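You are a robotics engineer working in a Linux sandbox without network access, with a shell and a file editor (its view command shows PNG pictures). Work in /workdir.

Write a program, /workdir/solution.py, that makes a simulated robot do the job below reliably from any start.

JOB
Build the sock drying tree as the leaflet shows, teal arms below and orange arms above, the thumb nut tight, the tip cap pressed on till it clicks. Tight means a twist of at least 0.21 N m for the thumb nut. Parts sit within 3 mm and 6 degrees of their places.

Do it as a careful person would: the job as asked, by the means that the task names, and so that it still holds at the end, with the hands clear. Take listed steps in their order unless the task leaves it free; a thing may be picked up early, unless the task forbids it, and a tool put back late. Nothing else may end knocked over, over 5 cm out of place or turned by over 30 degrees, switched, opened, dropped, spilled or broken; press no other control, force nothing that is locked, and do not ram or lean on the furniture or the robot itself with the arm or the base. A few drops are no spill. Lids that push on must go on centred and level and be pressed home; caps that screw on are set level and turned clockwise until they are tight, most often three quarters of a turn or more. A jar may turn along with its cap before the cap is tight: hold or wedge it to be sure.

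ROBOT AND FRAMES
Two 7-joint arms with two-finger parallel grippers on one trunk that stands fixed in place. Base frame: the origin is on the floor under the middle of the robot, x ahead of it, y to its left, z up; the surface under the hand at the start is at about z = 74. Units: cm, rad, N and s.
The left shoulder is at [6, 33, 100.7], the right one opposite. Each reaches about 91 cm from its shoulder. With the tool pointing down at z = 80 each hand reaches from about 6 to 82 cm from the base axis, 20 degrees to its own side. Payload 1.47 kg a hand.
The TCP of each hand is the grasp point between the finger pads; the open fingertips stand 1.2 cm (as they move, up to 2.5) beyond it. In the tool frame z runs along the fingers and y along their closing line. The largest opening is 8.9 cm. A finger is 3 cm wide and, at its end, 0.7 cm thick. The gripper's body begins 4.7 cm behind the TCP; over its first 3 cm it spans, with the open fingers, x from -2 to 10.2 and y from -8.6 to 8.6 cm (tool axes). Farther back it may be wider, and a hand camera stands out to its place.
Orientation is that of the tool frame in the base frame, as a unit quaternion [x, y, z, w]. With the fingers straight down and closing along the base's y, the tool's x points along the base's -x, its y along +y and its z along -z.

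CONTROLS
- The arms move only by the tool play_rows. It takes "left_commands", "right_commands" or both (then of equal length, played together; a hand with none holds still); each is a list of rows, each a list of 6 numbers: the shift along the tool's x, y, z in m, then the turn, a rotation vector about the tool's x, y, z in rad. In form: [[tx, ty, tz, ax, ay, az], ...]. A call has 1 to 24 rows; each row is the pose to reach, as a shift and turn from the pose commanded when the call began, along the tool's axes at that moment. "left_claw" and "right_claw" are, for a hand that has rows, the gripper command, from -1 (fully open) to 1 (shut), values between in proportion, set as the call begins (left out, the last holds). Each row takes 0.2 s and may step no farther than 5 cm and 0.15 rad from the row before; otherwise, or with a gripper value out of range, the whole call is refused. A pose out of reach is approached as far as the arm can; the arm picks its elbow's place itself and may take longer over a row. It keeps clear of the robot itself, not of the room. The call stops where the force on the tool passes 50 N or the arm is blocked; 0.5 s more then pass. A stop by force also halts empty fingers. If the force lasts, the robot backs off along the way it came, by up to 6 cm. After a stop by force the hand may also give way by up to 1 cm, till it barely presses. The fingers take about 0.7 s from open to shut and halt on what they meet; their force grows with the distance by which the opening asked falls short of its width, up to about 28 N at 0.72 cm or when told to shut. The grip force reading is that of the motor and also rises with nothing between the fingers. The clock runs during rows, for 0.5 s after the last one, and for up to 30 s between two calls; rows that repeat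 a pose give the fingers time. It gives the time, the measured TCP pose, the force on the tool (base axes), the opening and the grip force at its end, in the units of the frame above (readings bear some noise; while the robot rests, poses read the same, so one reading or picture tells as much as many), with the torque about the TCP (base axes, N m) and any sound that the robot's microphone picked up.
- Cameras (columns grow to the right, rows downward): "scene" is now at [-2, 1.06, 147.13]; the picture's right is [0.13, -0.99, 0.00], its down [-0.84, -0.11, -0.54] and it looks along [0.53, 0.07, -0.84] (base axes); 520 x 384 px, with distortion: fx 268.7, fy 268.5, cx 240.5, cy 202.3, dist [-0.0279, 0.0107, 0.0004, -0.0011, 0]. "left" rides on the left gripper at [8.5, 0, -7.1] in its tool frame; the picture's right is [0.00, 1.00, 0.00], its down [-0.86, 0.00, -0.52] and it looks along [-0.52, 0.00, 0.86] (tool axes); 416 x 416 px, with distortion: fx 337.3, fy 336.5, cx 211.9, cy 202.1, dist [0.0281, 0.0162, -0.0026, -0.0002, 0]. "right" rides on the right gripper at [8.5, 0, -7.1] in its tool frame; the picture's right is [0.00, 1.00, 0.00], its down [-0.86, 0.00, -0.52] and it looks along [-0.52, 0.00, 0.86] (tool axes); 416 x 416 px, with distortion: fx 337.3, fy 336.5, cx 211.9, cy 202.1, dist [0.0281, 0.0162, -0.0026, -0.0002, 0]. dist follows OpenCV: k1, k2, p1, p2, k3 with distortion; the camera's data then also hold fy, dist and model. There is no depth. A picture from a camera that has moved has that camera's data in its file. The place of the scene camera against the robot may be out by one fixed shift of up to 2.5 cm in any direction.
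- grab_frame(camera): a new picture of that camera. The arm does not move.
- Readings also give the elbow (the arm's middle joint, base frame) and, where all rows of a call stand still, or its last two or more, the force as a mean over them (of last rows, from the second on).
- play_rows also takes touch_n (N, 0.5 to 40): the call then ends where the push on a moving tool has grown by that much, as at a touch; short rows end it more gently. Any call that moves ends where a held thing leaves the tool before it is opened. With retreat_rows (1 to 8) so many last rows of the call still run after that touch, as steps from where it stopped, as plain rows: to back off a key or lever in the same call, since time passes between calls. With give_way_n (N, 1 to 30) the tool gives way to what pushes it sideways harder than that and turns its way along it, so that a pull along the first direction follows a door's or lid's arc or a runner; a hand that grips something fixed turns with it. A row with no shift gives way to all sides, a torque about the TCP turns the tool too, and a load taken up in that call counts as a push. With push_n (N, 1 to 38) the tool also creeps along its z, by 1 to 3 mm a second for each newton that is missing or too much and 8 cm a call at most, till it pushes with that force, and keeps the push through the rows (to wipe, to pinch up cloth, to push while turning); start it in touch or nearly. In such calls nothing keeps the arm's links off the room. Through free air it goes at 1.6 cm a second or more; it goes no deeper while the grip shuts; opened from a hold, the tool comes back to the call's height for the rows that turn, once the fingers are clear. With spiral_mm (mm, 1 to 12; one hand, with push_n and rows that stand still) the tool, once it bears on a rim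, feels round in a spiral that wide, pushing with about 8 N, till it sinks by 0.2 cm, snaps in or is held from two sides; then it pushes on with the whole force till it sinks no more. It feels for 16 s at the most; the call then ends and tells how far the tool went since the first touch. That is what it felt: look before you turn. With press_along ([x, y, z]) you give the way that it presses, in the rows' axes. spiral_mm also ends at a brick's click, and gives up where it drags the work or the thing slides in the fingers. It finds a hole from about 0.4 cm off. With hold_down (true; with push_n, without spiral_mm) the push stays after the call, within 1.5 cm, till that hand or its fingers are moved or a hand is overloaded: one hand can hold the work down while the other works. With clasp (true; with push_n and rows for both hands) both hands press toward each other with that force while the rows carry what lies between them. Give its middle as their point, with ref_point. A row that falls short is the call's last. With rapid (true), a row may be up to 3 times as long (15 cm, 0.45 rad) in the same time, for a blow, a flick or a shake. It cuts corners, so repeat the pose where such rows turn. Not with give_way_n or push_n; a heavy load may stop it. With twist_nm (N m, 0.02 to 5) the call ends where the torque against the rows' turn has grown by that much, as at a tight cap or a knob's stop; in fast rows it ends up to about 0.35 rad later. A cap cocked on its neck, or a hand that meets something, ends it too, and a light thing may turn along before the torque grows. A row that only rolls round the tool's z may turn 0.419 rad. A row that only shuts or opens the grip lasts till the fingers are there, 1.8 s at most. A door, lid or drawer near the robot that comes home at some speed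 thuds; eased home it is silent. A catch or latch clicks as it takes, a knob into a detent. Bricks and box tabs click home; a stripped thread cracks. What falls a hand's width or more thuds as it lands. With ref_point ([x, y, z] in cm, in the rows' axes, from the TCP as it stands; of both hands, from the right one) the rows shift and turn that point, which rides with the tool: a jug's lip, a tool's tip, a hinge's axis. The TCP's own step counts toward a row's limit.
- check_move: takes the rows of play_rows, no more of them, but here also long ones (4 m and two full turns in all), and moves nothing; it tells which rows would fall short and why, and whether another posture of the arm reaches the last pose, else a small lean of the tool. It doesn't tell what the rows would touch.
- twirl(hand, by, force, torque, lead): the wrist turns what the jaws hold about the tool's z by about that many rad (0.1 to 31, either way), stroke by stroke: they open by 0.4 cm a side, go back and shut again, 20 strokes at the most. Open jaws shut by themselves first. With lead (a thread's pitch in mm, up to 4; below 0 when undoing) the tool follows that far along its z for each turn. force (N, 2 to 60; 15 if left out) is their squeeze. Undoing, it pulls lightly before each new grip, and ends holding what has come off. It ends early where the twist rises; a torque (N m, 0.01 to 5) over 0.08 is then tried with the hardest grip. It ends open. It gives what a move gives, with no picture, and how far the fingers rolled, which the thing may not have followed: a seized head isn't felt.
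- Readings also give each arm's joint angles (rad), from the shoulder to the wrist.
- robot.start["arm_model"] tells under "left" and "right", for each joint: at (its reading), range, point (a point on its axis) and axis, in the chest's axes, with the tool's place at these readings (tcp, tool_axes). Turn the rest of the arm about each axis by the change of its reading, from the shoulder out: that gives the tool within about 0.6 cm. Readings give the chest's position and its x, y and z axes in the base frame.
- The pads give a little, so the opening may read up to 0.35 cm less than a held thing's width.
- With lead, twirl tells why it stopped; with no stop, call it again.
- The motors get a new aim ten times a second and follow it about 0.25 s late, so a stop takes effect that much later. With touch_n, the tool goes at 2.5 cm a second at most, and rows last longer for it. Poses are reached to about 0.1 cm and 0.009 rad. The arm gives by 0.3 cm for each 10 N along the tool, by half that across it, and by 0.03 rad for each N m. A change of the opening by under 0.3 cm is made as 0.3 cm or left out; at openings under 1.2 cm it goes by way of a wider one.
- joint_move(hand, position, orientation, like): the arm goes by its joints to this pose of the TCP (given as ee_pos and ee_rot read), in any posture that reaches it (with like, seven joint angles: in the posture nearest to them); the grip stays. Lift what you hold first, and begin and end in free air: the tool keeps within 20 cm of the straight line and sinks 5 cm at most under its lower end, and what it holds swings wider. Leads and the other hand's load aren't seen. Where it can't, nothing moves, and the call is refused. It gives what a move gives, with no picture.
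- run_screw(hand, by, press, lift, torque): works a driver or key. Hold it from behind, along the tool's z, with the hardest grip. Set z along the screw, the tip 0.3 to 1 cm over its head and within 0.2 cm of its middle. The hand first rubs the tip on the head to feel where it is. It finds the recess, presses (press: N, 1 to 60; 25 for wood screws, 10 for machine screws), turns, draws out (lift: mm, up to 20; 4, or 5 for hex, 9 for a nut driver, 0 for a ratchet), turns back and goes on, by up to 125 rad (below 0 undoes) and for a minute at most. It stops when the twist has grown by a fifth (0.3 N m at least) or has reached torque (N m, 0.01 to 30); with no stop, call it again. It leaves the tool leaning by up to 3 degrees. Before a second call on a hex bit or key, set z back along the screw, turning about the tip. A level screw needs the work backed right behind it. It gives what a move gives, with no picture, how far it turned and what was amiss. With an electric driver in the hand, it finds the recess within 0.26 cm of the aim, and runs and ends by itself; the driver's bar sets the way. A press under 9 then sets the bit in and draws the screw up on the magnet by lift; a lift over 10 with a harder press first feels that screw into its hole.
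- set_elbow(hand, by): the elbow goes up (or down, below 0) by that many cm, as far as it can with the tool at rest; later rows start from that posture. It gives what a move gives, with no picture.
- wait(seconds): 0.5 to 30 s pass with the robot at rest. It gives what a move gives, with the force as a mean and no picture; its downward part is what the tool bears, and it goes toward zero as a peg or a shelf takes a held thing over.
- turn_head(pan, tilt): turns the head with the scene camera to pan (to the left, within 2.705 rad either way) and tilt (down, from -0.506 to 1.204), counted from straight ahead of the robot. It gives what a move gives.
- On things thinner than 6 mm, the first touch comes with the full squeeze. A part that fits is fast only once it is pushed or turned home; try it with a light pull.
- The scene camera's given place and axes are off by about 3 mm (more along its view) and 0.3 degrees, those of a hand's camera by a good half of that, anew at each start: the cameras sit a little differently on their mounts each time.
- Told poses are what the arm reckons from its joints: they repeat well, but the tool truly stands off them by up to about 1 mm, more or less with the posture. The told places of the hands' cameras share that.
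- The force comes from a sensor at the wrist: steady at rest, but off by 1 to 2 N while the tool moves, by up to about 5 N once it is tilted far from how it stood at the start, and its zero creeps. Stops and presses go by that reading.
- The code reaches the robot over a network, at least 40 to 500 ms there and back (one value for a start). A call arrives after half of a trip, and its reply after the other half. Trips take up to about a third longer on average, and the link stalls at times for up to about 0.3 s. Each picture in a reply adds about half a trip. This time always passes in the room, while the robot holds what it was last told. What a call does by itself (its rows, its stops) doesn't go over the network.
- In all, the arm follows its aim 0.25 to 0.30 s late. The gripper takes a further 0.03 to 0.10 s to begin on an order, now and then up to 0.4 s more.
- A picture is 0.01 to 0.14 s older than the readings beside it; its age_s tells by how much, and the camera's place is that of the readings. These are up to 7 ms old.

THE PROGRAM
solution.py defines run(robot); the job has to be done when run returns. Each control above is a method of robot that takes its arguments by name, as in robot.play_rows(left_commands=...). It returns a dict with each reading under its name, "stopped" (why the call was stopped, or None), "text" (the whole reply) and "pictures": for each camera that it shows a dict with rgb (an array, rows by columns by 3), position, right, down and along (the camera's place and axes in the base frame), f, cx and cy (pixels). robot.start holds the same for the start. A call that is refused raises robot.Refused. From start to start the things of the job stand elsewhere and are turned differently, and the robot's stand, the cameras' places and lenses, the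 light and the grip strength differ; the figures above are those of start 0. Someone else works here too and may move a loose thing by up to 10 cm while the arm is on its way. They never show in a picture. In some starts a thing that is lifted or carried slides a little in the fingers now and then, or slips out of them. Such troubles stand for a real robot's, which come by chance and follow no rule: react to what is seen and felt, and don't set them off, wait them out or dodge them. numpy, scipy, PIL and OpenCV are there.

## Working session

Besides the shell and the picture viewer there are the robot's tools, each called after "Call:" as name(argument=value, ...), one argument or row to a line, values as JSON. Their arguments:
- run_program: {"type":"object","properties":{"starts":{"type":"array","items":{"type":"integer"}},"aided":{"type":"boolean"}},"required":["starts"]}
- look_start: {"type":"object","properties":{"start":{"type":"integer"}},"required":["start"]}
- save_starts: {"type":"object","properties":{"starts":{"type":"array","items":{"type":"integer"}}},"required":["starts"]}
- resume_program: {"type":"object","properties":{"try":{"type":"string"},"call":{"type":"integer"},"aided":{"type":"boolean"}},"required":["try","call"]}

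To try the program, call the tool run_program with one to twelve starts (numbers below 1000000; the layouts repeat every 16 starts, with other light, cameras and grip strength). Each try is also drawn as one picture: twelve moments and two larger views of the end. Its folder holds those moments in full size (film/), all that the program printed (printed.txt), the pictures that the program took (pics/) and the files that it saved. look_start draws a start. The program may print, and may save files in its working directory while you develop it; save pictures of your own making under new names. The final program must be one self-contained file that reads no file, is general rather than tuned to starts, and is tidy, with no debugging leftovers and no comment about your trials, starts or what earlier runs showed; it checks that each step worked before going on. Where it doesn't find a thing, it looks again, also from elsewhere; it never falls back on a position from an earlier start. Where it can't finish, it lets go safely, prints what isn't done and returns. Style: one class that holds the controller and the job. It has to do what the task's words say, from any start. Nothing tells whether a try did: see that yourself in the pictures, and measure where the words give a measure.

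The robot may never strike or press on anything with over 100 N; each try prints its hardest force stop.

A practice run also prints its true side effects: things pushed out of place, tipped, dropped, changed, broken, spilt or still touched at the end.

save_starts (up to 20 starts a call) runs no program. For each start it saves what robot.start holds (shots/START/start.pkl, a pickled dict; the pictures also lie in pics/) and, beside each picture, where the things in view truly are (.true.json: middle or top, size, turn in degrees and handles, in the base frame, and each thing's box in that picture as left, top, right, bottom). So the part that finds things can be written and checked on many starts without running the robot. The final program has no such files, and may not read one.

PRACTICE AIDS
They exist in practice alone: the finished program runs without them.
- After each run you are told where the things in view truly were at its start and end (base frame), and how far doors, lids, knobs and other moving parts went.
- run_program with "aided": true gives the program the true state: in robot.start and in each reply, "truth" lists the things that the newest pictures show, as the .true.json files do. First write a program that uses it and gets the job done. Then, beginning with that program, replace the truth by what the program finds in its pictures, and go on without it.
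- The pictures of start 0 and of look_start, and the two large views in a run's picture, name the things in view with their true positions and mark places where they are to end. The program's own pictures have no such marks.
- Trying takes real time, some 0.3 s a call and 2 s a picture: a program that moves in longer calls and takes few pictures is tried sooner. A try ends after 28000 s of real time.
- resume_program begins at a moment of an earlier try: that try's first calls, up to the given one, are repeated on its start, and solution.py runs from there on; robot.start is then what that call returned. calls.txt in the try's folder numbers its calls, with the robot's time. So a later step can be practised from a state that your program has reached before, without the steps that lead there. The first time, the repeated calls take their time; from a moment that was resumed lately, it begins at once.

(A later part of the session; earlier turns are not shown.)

```bash
cd /workdir && cat src/d_setup.py src/e_job.py
```

```text
    def view_of(self, hand, target, distance, heading, slant):
        """A picture of the target from about this heading, or None if the hand can't get there."""
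        for nearer, swing in itertools.product((1, 0.85, 1.25), (0, 25, -25, 50, -50, 90, -90, 135, -135, 180)):
            if self.travel(hand, self.viewpoint(hand, target, distance * nearer, heading + swing, slant)):
                return self.look(hand)
        return None

    def find_stand(self):
        """Clears the view and finds the foot with the scene camera."""
        for hand in SIDE:
            self.shift(hand, Z * max(1, 110 - self.aim[hand][2, 3]))
        for hand in SIDE:
            self.park(hand)
        for pan, tilt in ((0, 1.0), (0.3, 0.9), (-0.3, 0.9)):
            self.reply = self.robot.turn_head(pan=pan, tilt=tilt)
            foot = find_foot(self.look("scene"))
            if foot is not None:
                return pose(foot)
        raise RuntimeError("the foot of the tree was not found")

    def calibrate(self, hand):
        """Looks at the stand from all round, and so measures both it and the camera's place on the hand."""
        views, top = [], self.stand[:3, 3] + Z * (POLE_TOP - 1.5)
        for heading, slant, distance in ((0, 20, 24), (40, 45, 22), (90, 20, 17), (130, 5, 20), (180, 12, 17), (270, 20, 17)):
            if self.travel(hand, self.viewpoint(hand, top, distance, SIDE[hand] * heading, slant, 0)):
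                views.append(self.look(hand))
        if len(views) < 3:
            raise RuntimeError(f"the {hand} hand could not look at the stand")
        foot = find_foot(views[0])
        guess = fit(views, STAND, self.stand if foot is None else pose(foot), [1, 1, 0.1, 0.1, 0.1, 0.1], (24, 16, 10, 6)).pose
        result = fit(views, STAND, guess, [0.3, 0.3, 0.05, 0.1, 0.1, 0.1], (8, 6, 4, 3, 2, 1.5, 1.5), mount_spread=(0.2, 0.23))
        if result.match < 0.6:
            raise RuntimeError("the stand does not look as it should")
        self.mount_error[hand], self.stand = result.mount, pose(result.pose[:3, 3])
        for view in views:
            view.frame = view.told @ result.mount
        self.white[hand] = tray_white(views, self.stand)
        for view in views:
            sort_colours(view, self.white[hand])
        return views

    def scan(self, hand, spots):
        """Pictures from well above of these spots on the hand's side of the board."""
        self.park(OTHER[hand])
        self.set_gap(hand, WIDEST)
        views = [self.view_of(hand, apply(self.board, [x, y * SIDE[hand], 0]), 37, heading * SIDE[hand], slant)
                 for x, y, heading, slant in spots]
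        return [view for view in views if view is not None]

    def survey(self):
        """Finds the stand, the leaflet and all parts."""
        self.stand = self.find_stand()
        self.ground = placed(board_solids(), self.stand)
        self.leaflet = placed([block([0, -40, 0], [10, 40, 32])], self.stand @ pose([17, 0, -1.2], turn(Y, 30)))
        views = []
        for hand in SIDE:
            self.park(OTHER[hand])
            views += self.calibrate(hand)
            self.board = self.stand
            self.ground = placed(board_solids(), self.board)
            views += self.scan(hand, OUTER_SPOTS)
        self.leaflet = placed(LEAFLET.solids, find_leaflet(views, self.board[:3, 3], placed(STAND.solids, self.stand)))
        self.locate_lost(views)

    def look_again(self):
        """Looks over the whole table, each time from other places, for the parts that are lost."""
        views = []
        for hand in SIDE:
            views += self.scan(hand, np.array(INNER_SPOTS + OUTER_SPOTS) + self.random.uniform(-1, 1, 4) * [2, 2, 20, 6])
        self.review(views)
        self.locate_lost(views)

    def loose(self):
        return [part for part in self.parts if not part.fitted and not any(part is other for other in self.held.values())]

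    def review(self, views):
        """Gives up the place of each loose part that the views should show there but don't."""
        for part in self.loose():
            if part.pose is not None:
                images = [evidence(view, part.shape.colour, self.things(part) + self.ground[2:]) for view in views]
                filled, seen, _ = coverage(views, images, part.shape, part.pose)
                if seen > 2 and filled < 0.4:
                    self.note("review", name=part.name, filled=filled, seen=seen)
                    part.pose = None

    def locate_lost(self, views):
        order = ["hub", "arm", "disc", "cap", "nut", "spacer"]
        hubs = [part.pose[2, 3] + 0.8 for part in self.fitted() if part.shape.kind == "hub"]
        for part in sorted(self.loose(), key=lambda part: order.index(part.shape.kind)):
            if part.pose is None:
                self.locate(part, views, self.board[:2, 3], (26, 55))
            for level in hubs:
                if part.pose is None:
                    self.locate(part, views, self.stand[:2, 3], 16, level)
            part.seen = part.pose is not None

    def locate(self, part, views, middle, reach, floor=TABLE_TOP):
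        """Searches the views for the part, around a place on the table; tells whether it is there."""
        screens = self.things(part)
        found = search(views, part.shape, np.subtract(middle, reach), np.add(middle, reach), floor, screens, stack(self.ground + screens))
        part.pose = None if found is None else found.pose
        return found is not None

    def fit_stand(self, views, guess, spread, reaches=(6, 4, 3, 2, 1.5)):
        screens = [solid for part in self.fitted() for solid in placed(part.shape.solids, guess @ inverse(self.stand) @ part.pose)]
        return fit(views, STAND, guess, spread, reaches, screens)

    def follow_stand(self, hand):
        """Measures the stand anew after it has been shifted, with all that is on it."""
        top = self.stand[:3, 3] + Z * 14
        views = [self.view_of(hand, top, 34, SIDE[hand] * heading, 30) for heading in (20, 120)]
        views = [view for view in views if view is not None]
        places = [self.stand[:3, 3], *(foot for foot in map(find_foot, views) if foot is not None)]
        rough = [self.fit_stand(views, pose(place, self.stand[:3, :3]), [1, 1, 0.05, 0.05, 0.05, 0.1], (24, 16, 10, 6, 3)) for place in places if views]
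        results = [self.fit_stand(views, start.pose @ spin(Z, a), [0.2, 0.2, 0.03, 0.02, 0.02, 5]) for start in rough for a in (0, -12, 12, -24, 24, -36, 36)]
        best = max(results, key=lambda result: result.match - 0.001 * apart(result.pose, self.stand)[1], default=None)
        self.note("follow", match=best and best.match, step=step_between(self.stand, best.pose if best else self.stand))
        if best is not None and best.match > 0.6:
            for part in self.fitted():
                part.pose = best.pose @ inverse(self.stand) @ part.pose
            self.stand = best.pose

    # ---------------------------------------------------------------- grasping

    def fitted(self):
        return [part for part in self.parts if part.fitted]

    def middle(self, part):
        return apply(part.pose, part.shape.solids[0].frame[:3, 3])

    def seats(self, part):
        """The poses in which the part may end in the tree."""
        level = self.stand @ pose(Z * LEVELS[len(self.fitted())])
        if part.shape.kind == "arm":
            sockets = [level @ socket @ pose(-Z * 0.8) for socket in SHAPES[part.shape.colour + " hub"].sockets]
            return [t for t in sockets if all(np.linalg.norm(t[:3, 3] - other.pose[:3, 3]) > 1 for other in self.fitted())]
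        step = 90 if part.shape.kind == "hub" else 15
        return [level @ pose(Z * part.shape.height / 2, turn(Z, a)) for a in range(0, 360, step)]

    def rests(self, part, near):
        """Poses in which the part can stand free on the board, away from the tree."""
        obstacles, options = stack(self.ground[2:] + self.things(part)), []
        standing = pose(-Z * (part.shape.balls[:, 2] - part.shape.balls[:, 3]).min())
        centred = pose(-part.shape.solids[0].frame[:3, 3] * [1, 1, 0]) @ standing
        for x, y, a in itertools.product(range(-12, 11, 2), range(-35, 36, 2), range(0, 360, 45)):
            t = self.board @ pose([x, y, 0], turn(Z, a)) @ centred
            balls = moved(part.shape.balls, t)
            if np.linalg.norm(balls[:, :2] - self.stand[:2, 3], axis=1).min() > 16 and clearance(balls, stack(self.ground[1:2])) < 0.1:
                options.append((0.03 * np.linalg.norm(t[:3, 3] - near) - min(3.5, clearance(balls, obstacles)), t))
        return [t for _, t in sorted(options, key=lambda option: option[0])[:24]]

    def on_pole(self, seat):
        return np.linalg.norm(seat[:2, 3] - self.stand[:2, 3]) < 1

    def entry(self, part, seat):
        """The part's pose just over its way in."""
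        if self.on_pole(seat):
            return pose([*seat[:2, 3], self.stand[2, 3] + POLE_TOP + part.shape.height / 2 + 0.8], seat[:3, :3])
        return pose(Z * 2.0) @ seat

    def lowest(self, tool, balls, world, travel):
        """How far the tool can go straight down, up to travel, before the hand comes too close to something."""
        for depth in np.arange(0.3, travel + 0.3, 0.3):
            if clearance(moved(balls, pose(-Z * min(depth, travel)) @ tool), world) < 0.3:
                return depth - 0.3
        return travel

    def way_in(self, hand, part, grasp, seats, world):
        """The cost of the seat that is easiest to fill with this grasp and that seat, or None."""
        balls, options = hand_balls(grasp.width + 1.0), []
        for seat in seats:
            entry = self.entry(part, seat)
            tool = entry @ grasp.tool
            posture = self.easy_posture(hand, tool)
            if posture is None or self.easy_posture(hand, pose(Z * 2) @ tool) is None or clearance(moved(balls, tool), world) < 0.6:
                continue
            travel = entry[2, 3] - seat[2, 3]
            needed = min(travel, POLE_TOP - SHOULDER + 1.8)
            if self.lowest(tool, balls, world, needed) >= needed and clearance(self.arm_balls(hand, posture), world) > 1:
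                options.append((strain(posture), seat))
        return min(options, key=lambda option: option[0], default=None)

    def plan(self, part, seats, rough=False):
        """The best hand, grasp and seat for the part as it lies, or None. Rough grasps only serve to move it aside."""
        hands = sorted(SIDE, key=lambda hand: -SIDE[hand] * part.pose[1, 3])
        flips = [np.eye(4)] if part.shape.kind in ("arm", "cap") else [np.eye(4), spin(X, 180)]
        world, obstacles = stack(self.ground + self.things(part)), stack(self.things(part))
        options = []
        for flip, grasp in itertools.product(flips, grasps(part.shape)):
            tool = part.pose @ flip @ grasp.tool
            if tool[2, 2] < -0.45 and (rough or not grasp.rough):
                cost = grasp.cost + 3 * (1 + tool[2, 2]) + sum(np.abs(tool - miss).max() < 0.6 for miss in part.misses)
                options += [(cost + 1.5 * k, hand, flip, grasp, tool) for k, hand in enumerate(hands)]
        best = None
        for cost, hand, flip, grasp, tool in sorted(options, key=lambda option: option[0]):
            if best is not None and cost > best.cost:
                break
            if clearance(moved(hand_balls(grasp.width), tool), world) < 0.1:
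                continue
            for spare in (1.8, 1.0):
                balls = hand_balls(grasp.width + spare)
                if min(clearance(moved(balls, tool @ pose(-Z * back)), world) for back in (0, 1, 2, 3.5, 5)) > 0.1:
                    break
            else:
                continue
            room = clearance(moved(balls, tool), obstacles)
            cost += 2 * max(0, 1 - room) + 1.8 - spare
            posture = self.easy_posture(hand, tool)
            if best is not None and cost > best.cost or posture is None or self.easy_posture(hand, tool @ pose(-Z * 5)) is None:
                continue
            if clearance(self.arm_balls(hand, posture), world) < 1:
                continue
            way = self.way_in(hand, part, grasp, seats, world)
            if way is not None and (best is None or cost + way[0] + strain(posture) < best.cost + 0.3):
                best = Record(cost=cost + way[0] + strain(posture) - 0.3, hand=hand, flip=flip, grasp=grasp,
                              gap=grasp.width + spare, seat=way[1], seats=seats)
        return best

    def inspect(self, part, again=True):
        """Looks at the part from close by and from two sides; gives the views if it is still about there."""
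        middle = self.middle(part)
        hand = "left" if middle[1] > 0 else "right"
        self.park(OTHER[hand])
        self.set_gap(hand, WIDEST)
        heading = SIDE[hand] * 110
        if part.shape.kind == "arm":
            across = math.degrees(math.atan2(part.pose[1, 0], part.pose[0, 0])) + 90
            heading = min(across, across + 180, key=lambda a: abs((a - SIDE[hand] * 60 + 180) % 360 - 180))
        views = [self.view_of(hand, middle, 22, heading + swing, slant) for swing, slant in ((0, 35), (SIDE[hand] * 110, 22))]
        views = [view for view in views if view is not None]
        if not views or not self.locate(part, views, middle[:2], 12, max(TABLE_TOP, middle[2] - 5.5)):
            self.note("missed", name=part.name, views=len(views))
            part.pose = None
            return None
        if again and np.linalg.norm(self.middle(part) - middle) > 3:
            self.note("moved", name=part.name, by=self.middle(part) - middle)
            return self.inspect(part, False)
        self.review(views)
        if any(other.pose is None and other.seen for other in self.loose()):
            self.look_again()
        return views if part.pose is not None else None

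    def back_off(self, hand):
        """Draws the open hand straight back until it is well clear."""
        world, balls = self.world(hand), self.load_balls(hand)
        ways = [self.aim[hand] @ pose(-Z * back) for back in range(4, 16, 2)]
        self.line(hand, next((t for t in ways if clearance(moved(balls, t), world) > 1.5), ways[0]), 2.0)

    def close_on(self, hand, tool, plan):
        """Goes in to the tool pose and shuts the fingers; tells whether they hold something of the right width."""
        if self.line(hand, tool, 0.5, touch_n=5):
            self.set_gap(hand, 0)
            if abs(self.gap(hand) - plan.grasp.width) < 0.3:
                return True
            self.note("wrong width", gap=self.gap(hand))
            self.set_gap(hand, plan.gap)
        self.note("close failed", error=step_between(tool, self.tool(hand)))
        self.line(hand, tool @ pose(-Z * 5))
        return False

    def pick(self, part, plan, views):
        """Takes the part; tells whether the hand now holds it."""
        hand, grasp = plan.hand, plan.grasp
        part.pose = part.pose @ plan.flip
        part.misses.append(part.pose @ grasp.tool)
        self.note("pick", name=part.name, hand=hand, at=self.middle(part), grasp=grasp.tool[:3, 3], tilt=round(math.degrees(math.acos(-grasp.tool[2, 2]))), cost=plan.cost)
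        self.park(OTHER[hand])
        self.set_gap(hand, plan.gap)
        if not self.travel(hand, part.pose @ grasp.tool @ pose(-Z * 5)):
            return False
        screens, view = self.things(part), self.look(hand)
        check = fit([view], part.shape, part.pose, [0.1, 0.1, 0.1, 1, 1, 1], (5, 3, 2), screens)
        filled, seen, _ = coverage([view], [evidence(view, part.shape.colour, screens)], part.shape, check.pose)
        if check.count > 20 and check.match < 0.4 or seen > 1 and filled < 0.5:
            self.note("not there", match=check.match, count=check.count, filled=filled, seen=seen)
            return False
        views = [view, *(other for other in views if other.hand == hand)]
        part.pose = fit(views, part.shape, check.pose, [0.2, 0.2, 0.2, 2, 2, 2], (4, 3, 2, 1.5), screens).pose
        tool = part.pose @ grasp.tool
        if not self.close_on(hand, tool, plan):
            return False
        world, balls = self.world(hand, part), hand_balls(grasp.width)
        lift = max(itertools.takewhile(lambda z: clearance(moved(balls, pose(Z * z) @ tool), world) > 0.3, np.arange(1, 5, 0.5)), default=0.5)
        if self.on_pole(part.pose):
            lift = self.entry(part, part.pose)[2, 3] - part.pose[2, 3]
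        self.held[hand], part.grip, part.grasp, part.pose = part, inverse(grasp.tool), grasp, None
        self.shift(hand, Z * lift, 1.0)
        return self.holds(hand)

    def holds(self, hand):
        """Tells whether the hand still holds its part; one that has slipped out is expected below the hand."""
        part = self.held[hand]
        if part is not None and self.gap(hand) < 0.4:
            self.note("dropped", name=part.name, at=self.tool(hand)[:3, 3])
            self.held[hand], part.pose = None, self.tool(hand) @ part.grip
            part.pose[2, 3] = BOARD_TOP + 2
            self.back_off(hand)
        return self.held[hand] is not None

    def let_go(self, hand, seat):
        part = self.held[hand]
        self.set_gap(hand, self.gap(hand) + 1.2)
        self.held[hand], part.pose = None, seat
        self.back_off(hand)

    def check_grip(self, hand, view):
        """Measures how the part sits in the fingers, between which it may have slid or turned."""
        part = self.held[hand]
        pinch = inverse(part.grasp.tool) @ part.grasp.pinch
        slides = itertools.product((0, -0.35, 0.35, -0.7, 0.7), (0, -0.3, 0.3, 0.6, 0.9, 1.2), (0, -4, 4, -9, 9, -15, 15))
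        guesses = [view.tool @ pose([x, 0, z]) @ pinch @ spin(Y, a) @ inverse(pinch) @ part.grip for x, z, a in slides]
        roll = 2 if part.shape.kind == "hub" else 0.2
        result = best_fit([view], part.shape, guesses, [0.15, 0.05, 0.1, 0.3, 2, roll], about=view.tool @ pinch)
        part.grip = inverse(view.tool) @ result.pose
        self.note("grip", match=result.match, count=result.count, change=step_between(inverse(part.grasp.tool), part.grip))
        return result

    def put_down(self, hand, rests):
        """Sets the held part down gently in one of these poses."""
        part = self.held[hand]
        way = self.way_in(hand, part, Record(tool=inverse(part.grip), width=self.gap(hand)), rests, self.world(hand))
        if way is not None and self.travel(hand, pose(Z * 4) @ way[1] @ inverse(part.grip)):
            self.check_grip(hand, self.look(hand))
            tool = way[1] @ inverse(part.grip)
            if self.line(hand, pose(Z * 1.0) @ tool, 1.0, touch_n=4):
                self.line(hand, tool, 0.2, touch_n=3)
            if self.holds(hand):
                self.let_go(hand, self.tool(hand) @ part.grip)
                self.note("put down", name=part.name, at=self.middle(part))
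        if self.holds(hand):
            raise RuntimeError(f"the {part.name} could not be put down")

    def set_aside(self, part, views):
        """Moves the part to a free spot on the board; tells whether there was a way to take it."""
        plan = self.plan(part, self.rests(part, self.middle(part)), rough=True)
        if plan is not None and self.pick(part, plan, views):
            self.put_down(plan.hand, plan.seats)
        return plan is not None
```

```bash
cd /workdir && cat src/f_build.py dev.py e4.py mk.py
```

```text
    # ----------------------------------------------------------------- fitting

    def line_up(self, hand, part, seat):
        """Holds the part over its way in, by what the hand's camera shows; gives the seat as that camera sees it, or None."""
        if not self.travel(hand, pose(Z * 2) @ self.entry(part, seat) @ inverse(part.grip)) or not self.holds(hand):
            return None
        view = self.look(hand)
        view.fingers += placed(part.shape.solids, self.check_grip(hand, view).pose)
        stand = self.fit_stand([view], self.stand, [0.15, 0.15, 0.03, 0.01, 0.01, 0.01])
        self.note("stand", match=stand.match, count=stand.count, shift=stand.pose[:3, 3] - self.stand[:3, 3])
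        if stand.count > 40 and (stand.match < 0.5 or apart(stand.pose, self.stand)[0] > 0.35):
            self.follow_stand(hand)
            return None
        seat = stand.pose @ inverse(self.stand) @ seat
        return seat if self.trim(hand, self.entry(part, seat) @ inverse(part.grip)) else None

    def sink(self, hand, caught, depth, pace):
        """Lowers the hand by depth, feeling for the hole if it stops before the part has caught; tells whether it got down."""
        start, level = self.aim[hand], self.tool(hand)[2, 3]

        def sunk():
            return level - self.tool(hand)[2, 3]

        self.line(hand, pose(-Z * min(depth, caught + 0.2)) @ start, pace, touch_n=3)
        got = sunk()
        for _ in range(2):
            if sunk() < caught and self.holds(hand):
                self.play(hand, [self.aim[hand]] * 2, push_n=2.5, spiral_mm=4, press_along=(-self.aim[hand][2, :3]).tolist())
                self.note("spiral", got=self.tool(hand)[:3, 3] - start[:3, 3], why=self.reply["stopped"])
        if sunk() < caught or not self.holds(hand):
            return False
        self.line(hand, pose(-Z * depth) @ start, 0.25, touch_n=6)
        self.note("sink", caught=caught, depth=depth, first=got, got=self.tool(hand)[:3, 3] - start[:3, 3], force=self.force(hand))
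        return sunk() > depth - 0.5 and self.holds(hand)

    def slide_in(self, hand, part, seat):
        """Lowers a part over the pole, or an arm's peg into its socket, as far as the hand can go."""
        travel = self.entry(part, seat)[2, 3] - seat[2, 3]
        if part.shape.kind == "arm":
            return self.sink(hand, 1.0, travel, 0.15)
        if part.shape.kind == "nut":
            return self.sink(hand, 1.6, travel - THREAD_LENGTH, 0.15)
        if part.shape.kind == "cap":
            return self.sink(hand, 1.2, travel - 0.15, 0.15)
        depth = self.lowest(self.aim[hand], hand_balls(self.gap(hand) + 0.5), self.world(hand), travel)
        return self.sink(hand, min(depth - 0.25, POLE_TOP - SHOULDER + 1.3), depth, 0.25)

    def confirm(self, hand, part, seat):
        """Looks for the part at its seat, or higher up on the pole; tells whether it sits where it should."""
        self.set_gap(hand, WIDEST)
        views, screens = [self.look(hand)], self.things(part)
        if part.shape.kind == "arm":
            guesses = [seat @ spin(Z, a) @ spin(Y, b) for a in (0, -3, 3, -6, 6) for b in (3, 0, 7)]
            spread = [0.08, 0.08, 0.1, 1, 3, 3]
        else:
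            guesses = [pose(Z * up) @ seat for up in np.arange(0, self.entry(part, seat)[2, 3] - seat[2, 3], 0.3)]
            spread = [0.06, 0.06, 0.3, 2, 2, 3]
        for heading in (90, 20, None):
            result = best_fit(views, part.shape, guesses, spread, screens)
            filled, _, _ = coverage(views, [evidence(view, part.shape.colour, []) for view in views], part.shape, result.pose)
            distance, angle = apart(seat, result.pose)
            seen = result.match > 0.6 and result.count > 20 and filled > 0.5
            self.note("confirm", step=step_between(seat, result.pose), match=result.match, count=result.count, filled=filled)
            if seen and distance < 0.4 and angle < 12:
                part.pose = result.pose
                return True
            view = heading and self.view_of(hand, self.middle(part), 22, SIDE[hand] * heading, 45)
            views += [view] if view else []
        part.pose = result.pose if seen else None
        return False

    def install(self, hand, part, seat):
        """Brings the held part to its seat and lets go; tells whether it sits there."""
        seat = inverse(self.stand) @ seat
        for _ in range(4):
            seen = self.line_up(hand, part, self.stand @ seat)
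            if seen is not None and self.slide_in(hand, part, seen):
                self.let_go(hand, self.stand @ seat)
                if part.shape.kind == "nut":
                    self.screw_down(hand, seen)
                if part.shape.kind == "cap":
                    self.press_home(hand, seen)
                return self.confirm(hand, part, self.stand @ seat)
            if not self.holds(hand):
                return False
            if seen is not None:
                self.shift(hand, Z * (self.entry(part, seen)[2, 3] - (self.aim[hand] @ part.grip)[2, 3]), 0.5)
            else:
                way = self.way_in(hand, part, Record(tool=inverse(part.grip), width=self.gap(hand)), self.seats(part), self.world(hand))
                seat = seat if way is None else inverse(self.stand) @ way[1]
        self.put_down(hand, self.rests(part, self.aim[hand][:3, 3]))
        return False

    def straighten(self, arms):
        """Checks that these arms point straight out, and nips those that don't between the fingers."""
        for _ in range(3):
            hand = min(SIDE, key=lambda hand: np.linalg.norm(self.aim[hand][:3, 3] - self.stand[:3, 3]))
            views = [self.view_of(hand, arms[0].pose[:3, 3], 34, SIDE[hand] * heading, 18) for heading in (20, 110)]
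            views, askew = [view for view in views if view is not None], []
            if not views:
                return
            stand = self.fit_stand(views, self.stand, [0.15, 0.15, 0.03, 0.01, 0.01, 0.01]).pose
            for arm in arms:
                result = fit(views, arm.shape, arm.pose, [0.1, 0.1, 0.1, 1, 3, 3], (10, 6, 4, 3, 2, 1.5), self.things(arm))
                arm.pose = self.stand @ inverse(stand) @ result.pose
                middle = apply(inverse(self.stand @ arm.seat), self.middle(arm))
                self.note("arm", match=result.match, side=middle[1], step=step_between(self.stand @ arm.seat, arm.pose))
                askew += [arm] if abs(middle[1]) > 0.17 and result.match > 0.5 else []
            if not askew:
                return
            for arm in askew:
                self.nip(arm)

    def nip(self, arm):
        seat = self.stand @ arm.seat
        arm.pose = seat @ spin(Y, step_between(seat, arm.pose)[4] * 180 / math.pi)
        plan = self.plan(arm, [seat])
        if plan is not None:
            self.park(OTHER[plan.hand])
            self.set_gap(plan.hand, plan.gap)
            tool = arm.pose @ plan.grasp.tool
            if self.travel(plan.hand, tool @ pose(-Z * 5)) and self.close_on(plan.hand, tool, plan):
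                self.set_gap(plan.hand, plan.gap)
                self.back_off(plan.hand)
            self.set_gap(plan.hand, WIDEST)

    def hover(self, hand, point):
        """Takes the hand, pointing straight down, to 3 cm over the point; gives its pose at the point."""
        options = [pose(point, turn(Z, heading) @ DOWN) for heading in range(0, 360, 30)]
        postures = [self.easy_posture(hand, pose(Z * 3) @ t) for t in options]
        for _, k in sorted((strain(q), k) for k, q in enumerate(postures) if q is not None):
            if self.travel(hand, pose(Z * 3) @ options[k]):
                return options[k]
        raise RuntimeError("the top of the pole is out of reach")

    def wrist_room(self, hand):
        """How far the wrist may roll anticlockwise and clockwise."""
        joints = self.joints(hand)
        tool, _, axes = self.forward(hand, joints)
        angle = joints[6] * np.sign(axes[6] @ tool[:3, 2])
        return -2.6 - angle, 2.6 - angle

    def twist(self, hand):
        return self.reply[hand + "_wrist_torque"][2]

    def screw_down(self, hand, seat):
        """Runs the nut, which sits on the start of its thread, down and tightens it."""
        width = SHAPES["thumb nut"].width
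        self.set_gap(hand, width + 1.2)
        self.trim(hand, self.hover(hand, seat[:3, 3] + Z * (THREAD_LENGTH + fingertip(width) - 0.35)))
        for _ in range(14):
            self.roll(hand, self.wrist_room(hand)[0])
            self.set_gap(hand, 0)
            left = max(0, self.aim[hand][2, 3] - (seat[2, 3] + fingertip(width) - 0.35))
            self.roll(hand, self.wrist_room(hand)[1], min(THREAD_PITCH, left), twist_nm=0.1)
            snug = self.reply["stopped"] and left < 0.3
            self.note("stroke", left=left, twist=self.twist(hand), force=self.force(hand), why=self.reply["stopped"])
            self.set_gap(hand, width + 1.2)
            if snug:
                break
        for attempt in range(5):
            self.roll(hand, self.wrist_room(hand)[0] + 1.5 + 0.3 * attempt)
            self.reply = self.robot.twirl(hand=hand, by=0.9, force=20, torque=0.3, lead=THREAD_PITCH * 10)
            self.note("twirl", why=self.reply["stopped"])
            self.aim[hand] = self.tool(hand)
            self.twist_borne = max(self.twist_borne, self.try_twist(hand))
            self.set_gap(hand, width + 1.2)
            if self.twist_borne > TIGHT + 0.035:
                break
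        self.back_off(hand)

    def try_twist(self, hand):
        """Grips and turns little by little; gives the most twist that the nut bore."""
        zero, twists = self.twist(hand), [0.0]
        self.set_gap(hand, 0)
        while len(twists) < 10 and max(twists) < TIGHT + 0.06:
            self.roll(hand, 0.06)
            twists.append(self.twist(hand) - zero)
        self.note("twists", twists=twists, zero=zero)
        return max(twists)

    def press_home(self, hand, seat):
        """Presses the cap, which sits on the stud, with the shut fingertips until it clicks."""
        self.set_gap(hand, 0)
        self.trim(hand, self.hover(hand, seat[:3, 3] + Z * (SHAPES["tip cap"].height / 2 + fingertip(0) + 0.9)))
        self.shift(hand, -Z * 1.5, 0.15, touch_n=3)
        for force in (12, 20, 28, 38, 38):
            if self.clicks == 0:
                self.play(hand, [self.aim[hand]] * 8, push_n=force, give_way_n=2)
                self.note("push", force=self.force(hand), at=self.tool(hand)[:3, 3], clicks=self.clicks)
        self.play(hand, [self.aim[hand]] * 8, push_n=1, give_way_n=2)
        self.shift(hand, Z * 4, 1.0)

    # --------------------------------------------------------------------- job

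    def choose(self, name):
        """The loose part of this name to take next: one that lies on its side first, as it needs the most room in the tree."""
        def known():
            return [part for part in self.loose() if part.name == name and part.pose is not None]

        if not known():
            self.look_again()
        return min(known(), default=None, key=lambda part: (len(part.misses) // 2, abs(part.pose[2, 2]) > 0.7,
                                                           np.linalg.norm(self.middle(part) - self.stand[:3, 3])))

    def make_room(self, part):
        """Moves aside a loose part that lies next to this one."""
        middle = self.middle(part)
        others = [other for other in self.loose() if other is not part and other.pose is not None]
        for other in sorted(others, key=lambda other: np.linalg.norm(self.middle(other) - middle))[:2]:
            views = other.pose is not None and np.linalg.norm(self.middle(other) - middle) < 12 and self.inspect(other)
            if views and self.set_aside(other, views):
                return

    def clear_shadow(self):
        """Moves the parts that would lie under the lower arms out to where a hand can get at them."""
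        arms = stack([solid for a in (0, 90) for solid in placed([block([-14.5, -0.5, -5], [14.5, 0.5, 10])], self.stand @ spin(Z, a))])
        for part in self.loose():
            if part.name != "teal arm" and part.pose is not None and clearance(np.array([[*self.middle(part), 2.0]]), arms) < 4:
                views = self.inspect(part)
                if views:
                    self.set_aside(part, views)

    def add(self, name):
        """Puts a part of this name in its place in the tree."""
        for _ in range(10):
            part = self.choose(name)
            views = part and self.inspect(part)
            if not views:
                continue
            plan = self.plan(part, self.seats(part))
            if plan is None:
                self.note("no plan", name=name, at=self.middle(part), axis=part.pose[:3, 2])
                part.misses += [np.eye(4)] * 2
                if not self.set_aside(part, views):
                    self.make_room(part)
            elif self.pick(part, plan, views) and self.install(plan.hand, part, plan.seat):
                part.seat = inverse(self.stand) @ min(self.seats(part), key=lambda seat: np.abs(seat - part.pose).sum())
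                part.fitted = True
                return part
        raise RuntimeError(f"the {name} could not be fitted")

    def build(self):
        self.survey()
        for name, group in itertools.groupby(STEPS):
            if name == "teal arm":
                self.clear_shadow()
            if name == "tip cap":
                self.clicks = 0
            added = [self.add(name) for _ in group]
            if len(added) > 1:
                self.straighten(added)

    def finish(self):
        """Lets go of anything still held, takes the hands away and tells what isn't done."""
        for hand in SIDE:
            self.park(hand)
        undone = STEPS[len(self.fitted()):]
        if self.twist_borne < TIGHT:
            undone.append("tightening the thumb nut")
        if "tip cap" not in undone and not self.clicks:
            undone.append("clicking the tip cap home")
        print("Not done: " + ", ".join(undone) if undone else "The tree is built.")

    def note(self, tag, **values):
        pass
import pickle,time
np.set_printoptions(suppress=True,precision=2,linewidth=220)
T0=time.time()
class Dev(SockTree):
    n=0; truth=[]; SAVE=True
    def look(s,camera,tag=''):
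        g=s.robot.grab_frame; box={}
        class R:
            def grab_frame(_,camera): box['r']=g(camera=camera); return box['r']
        rb=s.robot; s.robot=R()
        try: v=SockTree.look(s,camera)
        finally: s.robot=rb
        s.truth=box['r'].get('truth') or []
        if s.SAVE:
            p=dict(box['r']['pictures'][camera]); p.update(fitted=len(s.fitted()),held=s.held.get(camera) and (s.held[camera].name,s.held[camera].grip),stand=s.stand,truth=s.truth,hand=v.hand,white=s.white.get(camera),frame=v.frame,fingers=v.fingers,tool=getattr(v,'tool',None),t=s.reply['t'])
            pickle.dump(p,open(f'{s.n:03d}_{camera}{tag}.pkl','wb'))
        v.n=s.n; s.n+=1
        return v
    def rep(s,h,tag):
        l=s.reply; print(tag,l['t'],l[h+'_ee_pos'],'F',l[h+'_contact_force'],'T',l[h+'_wrist_torque'],'gap',l[h+'_finger_gap'],l[h+'_finger_force'],(l['stopped'] or '')[:110],[x for x in l['text'].split('\n') if not x.startswith(('left_','right_','chest','head','t:','left joints','right joints','stopped'))])
    def note(s,tag,**k):
        def f(n,v):
            if n in('step','change','error'): v=np.array(v)*[1,1,1,57.3,57.3,57.3]
            if isinstance(v,str): return v[20:90] if len(v)>30 else v
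            if isinstance(v,(tuple,list,np.ndarray)): return '['+' '.join(f'{float(x):.2f}'.rstrip('0').rstrip('.') for x in v)+']'
            return f'{v:.2f}' if isinstance(v,float) else str(v)
        print(f' {time.time()-T0:.0f}/{time.process_time():.0f}',tag,' '.join(f'{n}={f(n,v)}' for n,v in k.items()))
    def send(s,hand,steps,gap=None,**o):
        ok=SockTree.send(s,hand,steps,gap,**o)
        if not ok and not {'touch_n','push_n','twist_nm'}&set(o): print('   PLAY failed',hand,s.robot.k,(s.reply['stopped'] or 'short')[:150],s.tool(hand)[:3,3],'gap',s.gap(hand))
        for x in s.reply['text'].split('\n'):
            if x.startswith('heard'): print('  ',x,s.robot.k)
        return ok
    def travel(s,hand,goal):
        t=time.process_time(); ok=SockTree.travel(s,hand,goal)
        if time.process_time()-t>3: print('   slow travel',ok,round(time.process_time()-t),goal[:3,3])
        return ok
    def add(s,name):
        p=SockTree.add(s,name); show(s,p); print(f'== {len(s.fitted())} t={s.reply["t"]} calls={s.robot.k}')
        try: save(s,str(len(s.fitted())))
        except Exception as e: print(e)
        return p
    def tr(s,name):
        for t in s.truth:
            if name in t['name']: print('   truth',t['name'],t['centre'],t['yaw'],t['tilt'])
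class Counter:
    def __init__(s,r): s.r=r; s.k=0; s.start=r.start; s.Refused=r.Refused
    def __getattr__(s,name):
        f=getattr(s.r,name)
        def g(**kw):
            s.k+=1; return f(**kw)
        return g
def save(s,tag):
    d={k:v for k,v in s.__dict__.items() if k!='robot'}; d['reply']={k:v for k,v in s.reply.items() if k!='pictures'}
    pickle.dump((s.robot.k,d),open(f'state_{tag}.pk','wb'))
def restore(robot,f):
    s=Dev.__new__(Dev); k,d=pickle.load(open(f,'rb')); s.__dict__.update(d); s.robot=Counter(robot); s.robot.k=k
    for p in s.parts: p.shape=SHAPES[p.name]
    return s
def dstep(a,b): return step_between(a,b)*[1,1,1,57.3,57.3,57.3]
def show(s,p):
    sh=p.shape; c=apply(p.pose,[sh.length/2-.31,0,-.94]) if sh.kind=='arm' else p.pose[:3,3]
    T=[t for t in s.truth if all(w in t['name'] for w in p.name.split())]
    t=min(T,key=lambda t:np.linalg.norm(c-t['centre'])) if T else None
    print('   ',p.name,c,'yaw %.1f tilt %.1f'%(math.degrees(math.atan2(p.pose[1,0],p.pose[0,0])),math.degrees(math.acos(min(1,abs(p.pose[2,2]))))),'| truth',t and (t['centre'],t['yaw'],t['tilt']))
def tree(s):
    for t in s.truth:
        if abs(t['centre'][0]-s.stand[0,3])<12 and abs(t['centre'][1]-s.stand[1,3])<12 and t['centre'][2]>80: print('  ',t['name'],np.array(t['centre'])-s.stand[:3,3]*[1,1,0],t['yaw'],t['tilt'])
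import traceback,sys,io
def run(robot):
    log=open('log.txt','w',buffering=1); out=sys.stdout; sys.stdout=log
    s=Dev(Counter(robot)); err=''
    try: s.build()
    except Exception: err=traceback.format_exc(); print(err)
    try:
        s.follow_stand('left' if s.aim['left'][1,3]<40 else 'right'); tree(s)
    except Exception: print(traceback.format_exc())
    sys.stdout=out; s.finish(); print(err[-300:],f'real {time.time()-T0:.0f} cpu {time.process_time():.0f} twist {s.twist_borne:.2f}')
import sys,glob
src=''.join(open(f).read() for f in sorted(glob.glob('/workdir/src/[a-y]_*.py')))
open('/workdir/core.py','w').write(src)
if len(sys.argv)>1:
    out=src+'\n'+open('/workdir/dev.py').read()+'\n'+open(sys.argv[1]).read()
else: out=src+open('/workdir/src/z_run.py').read()
open('/workdir/solution.py','w').write(out)
compile(out,'solution.py','exec')
```

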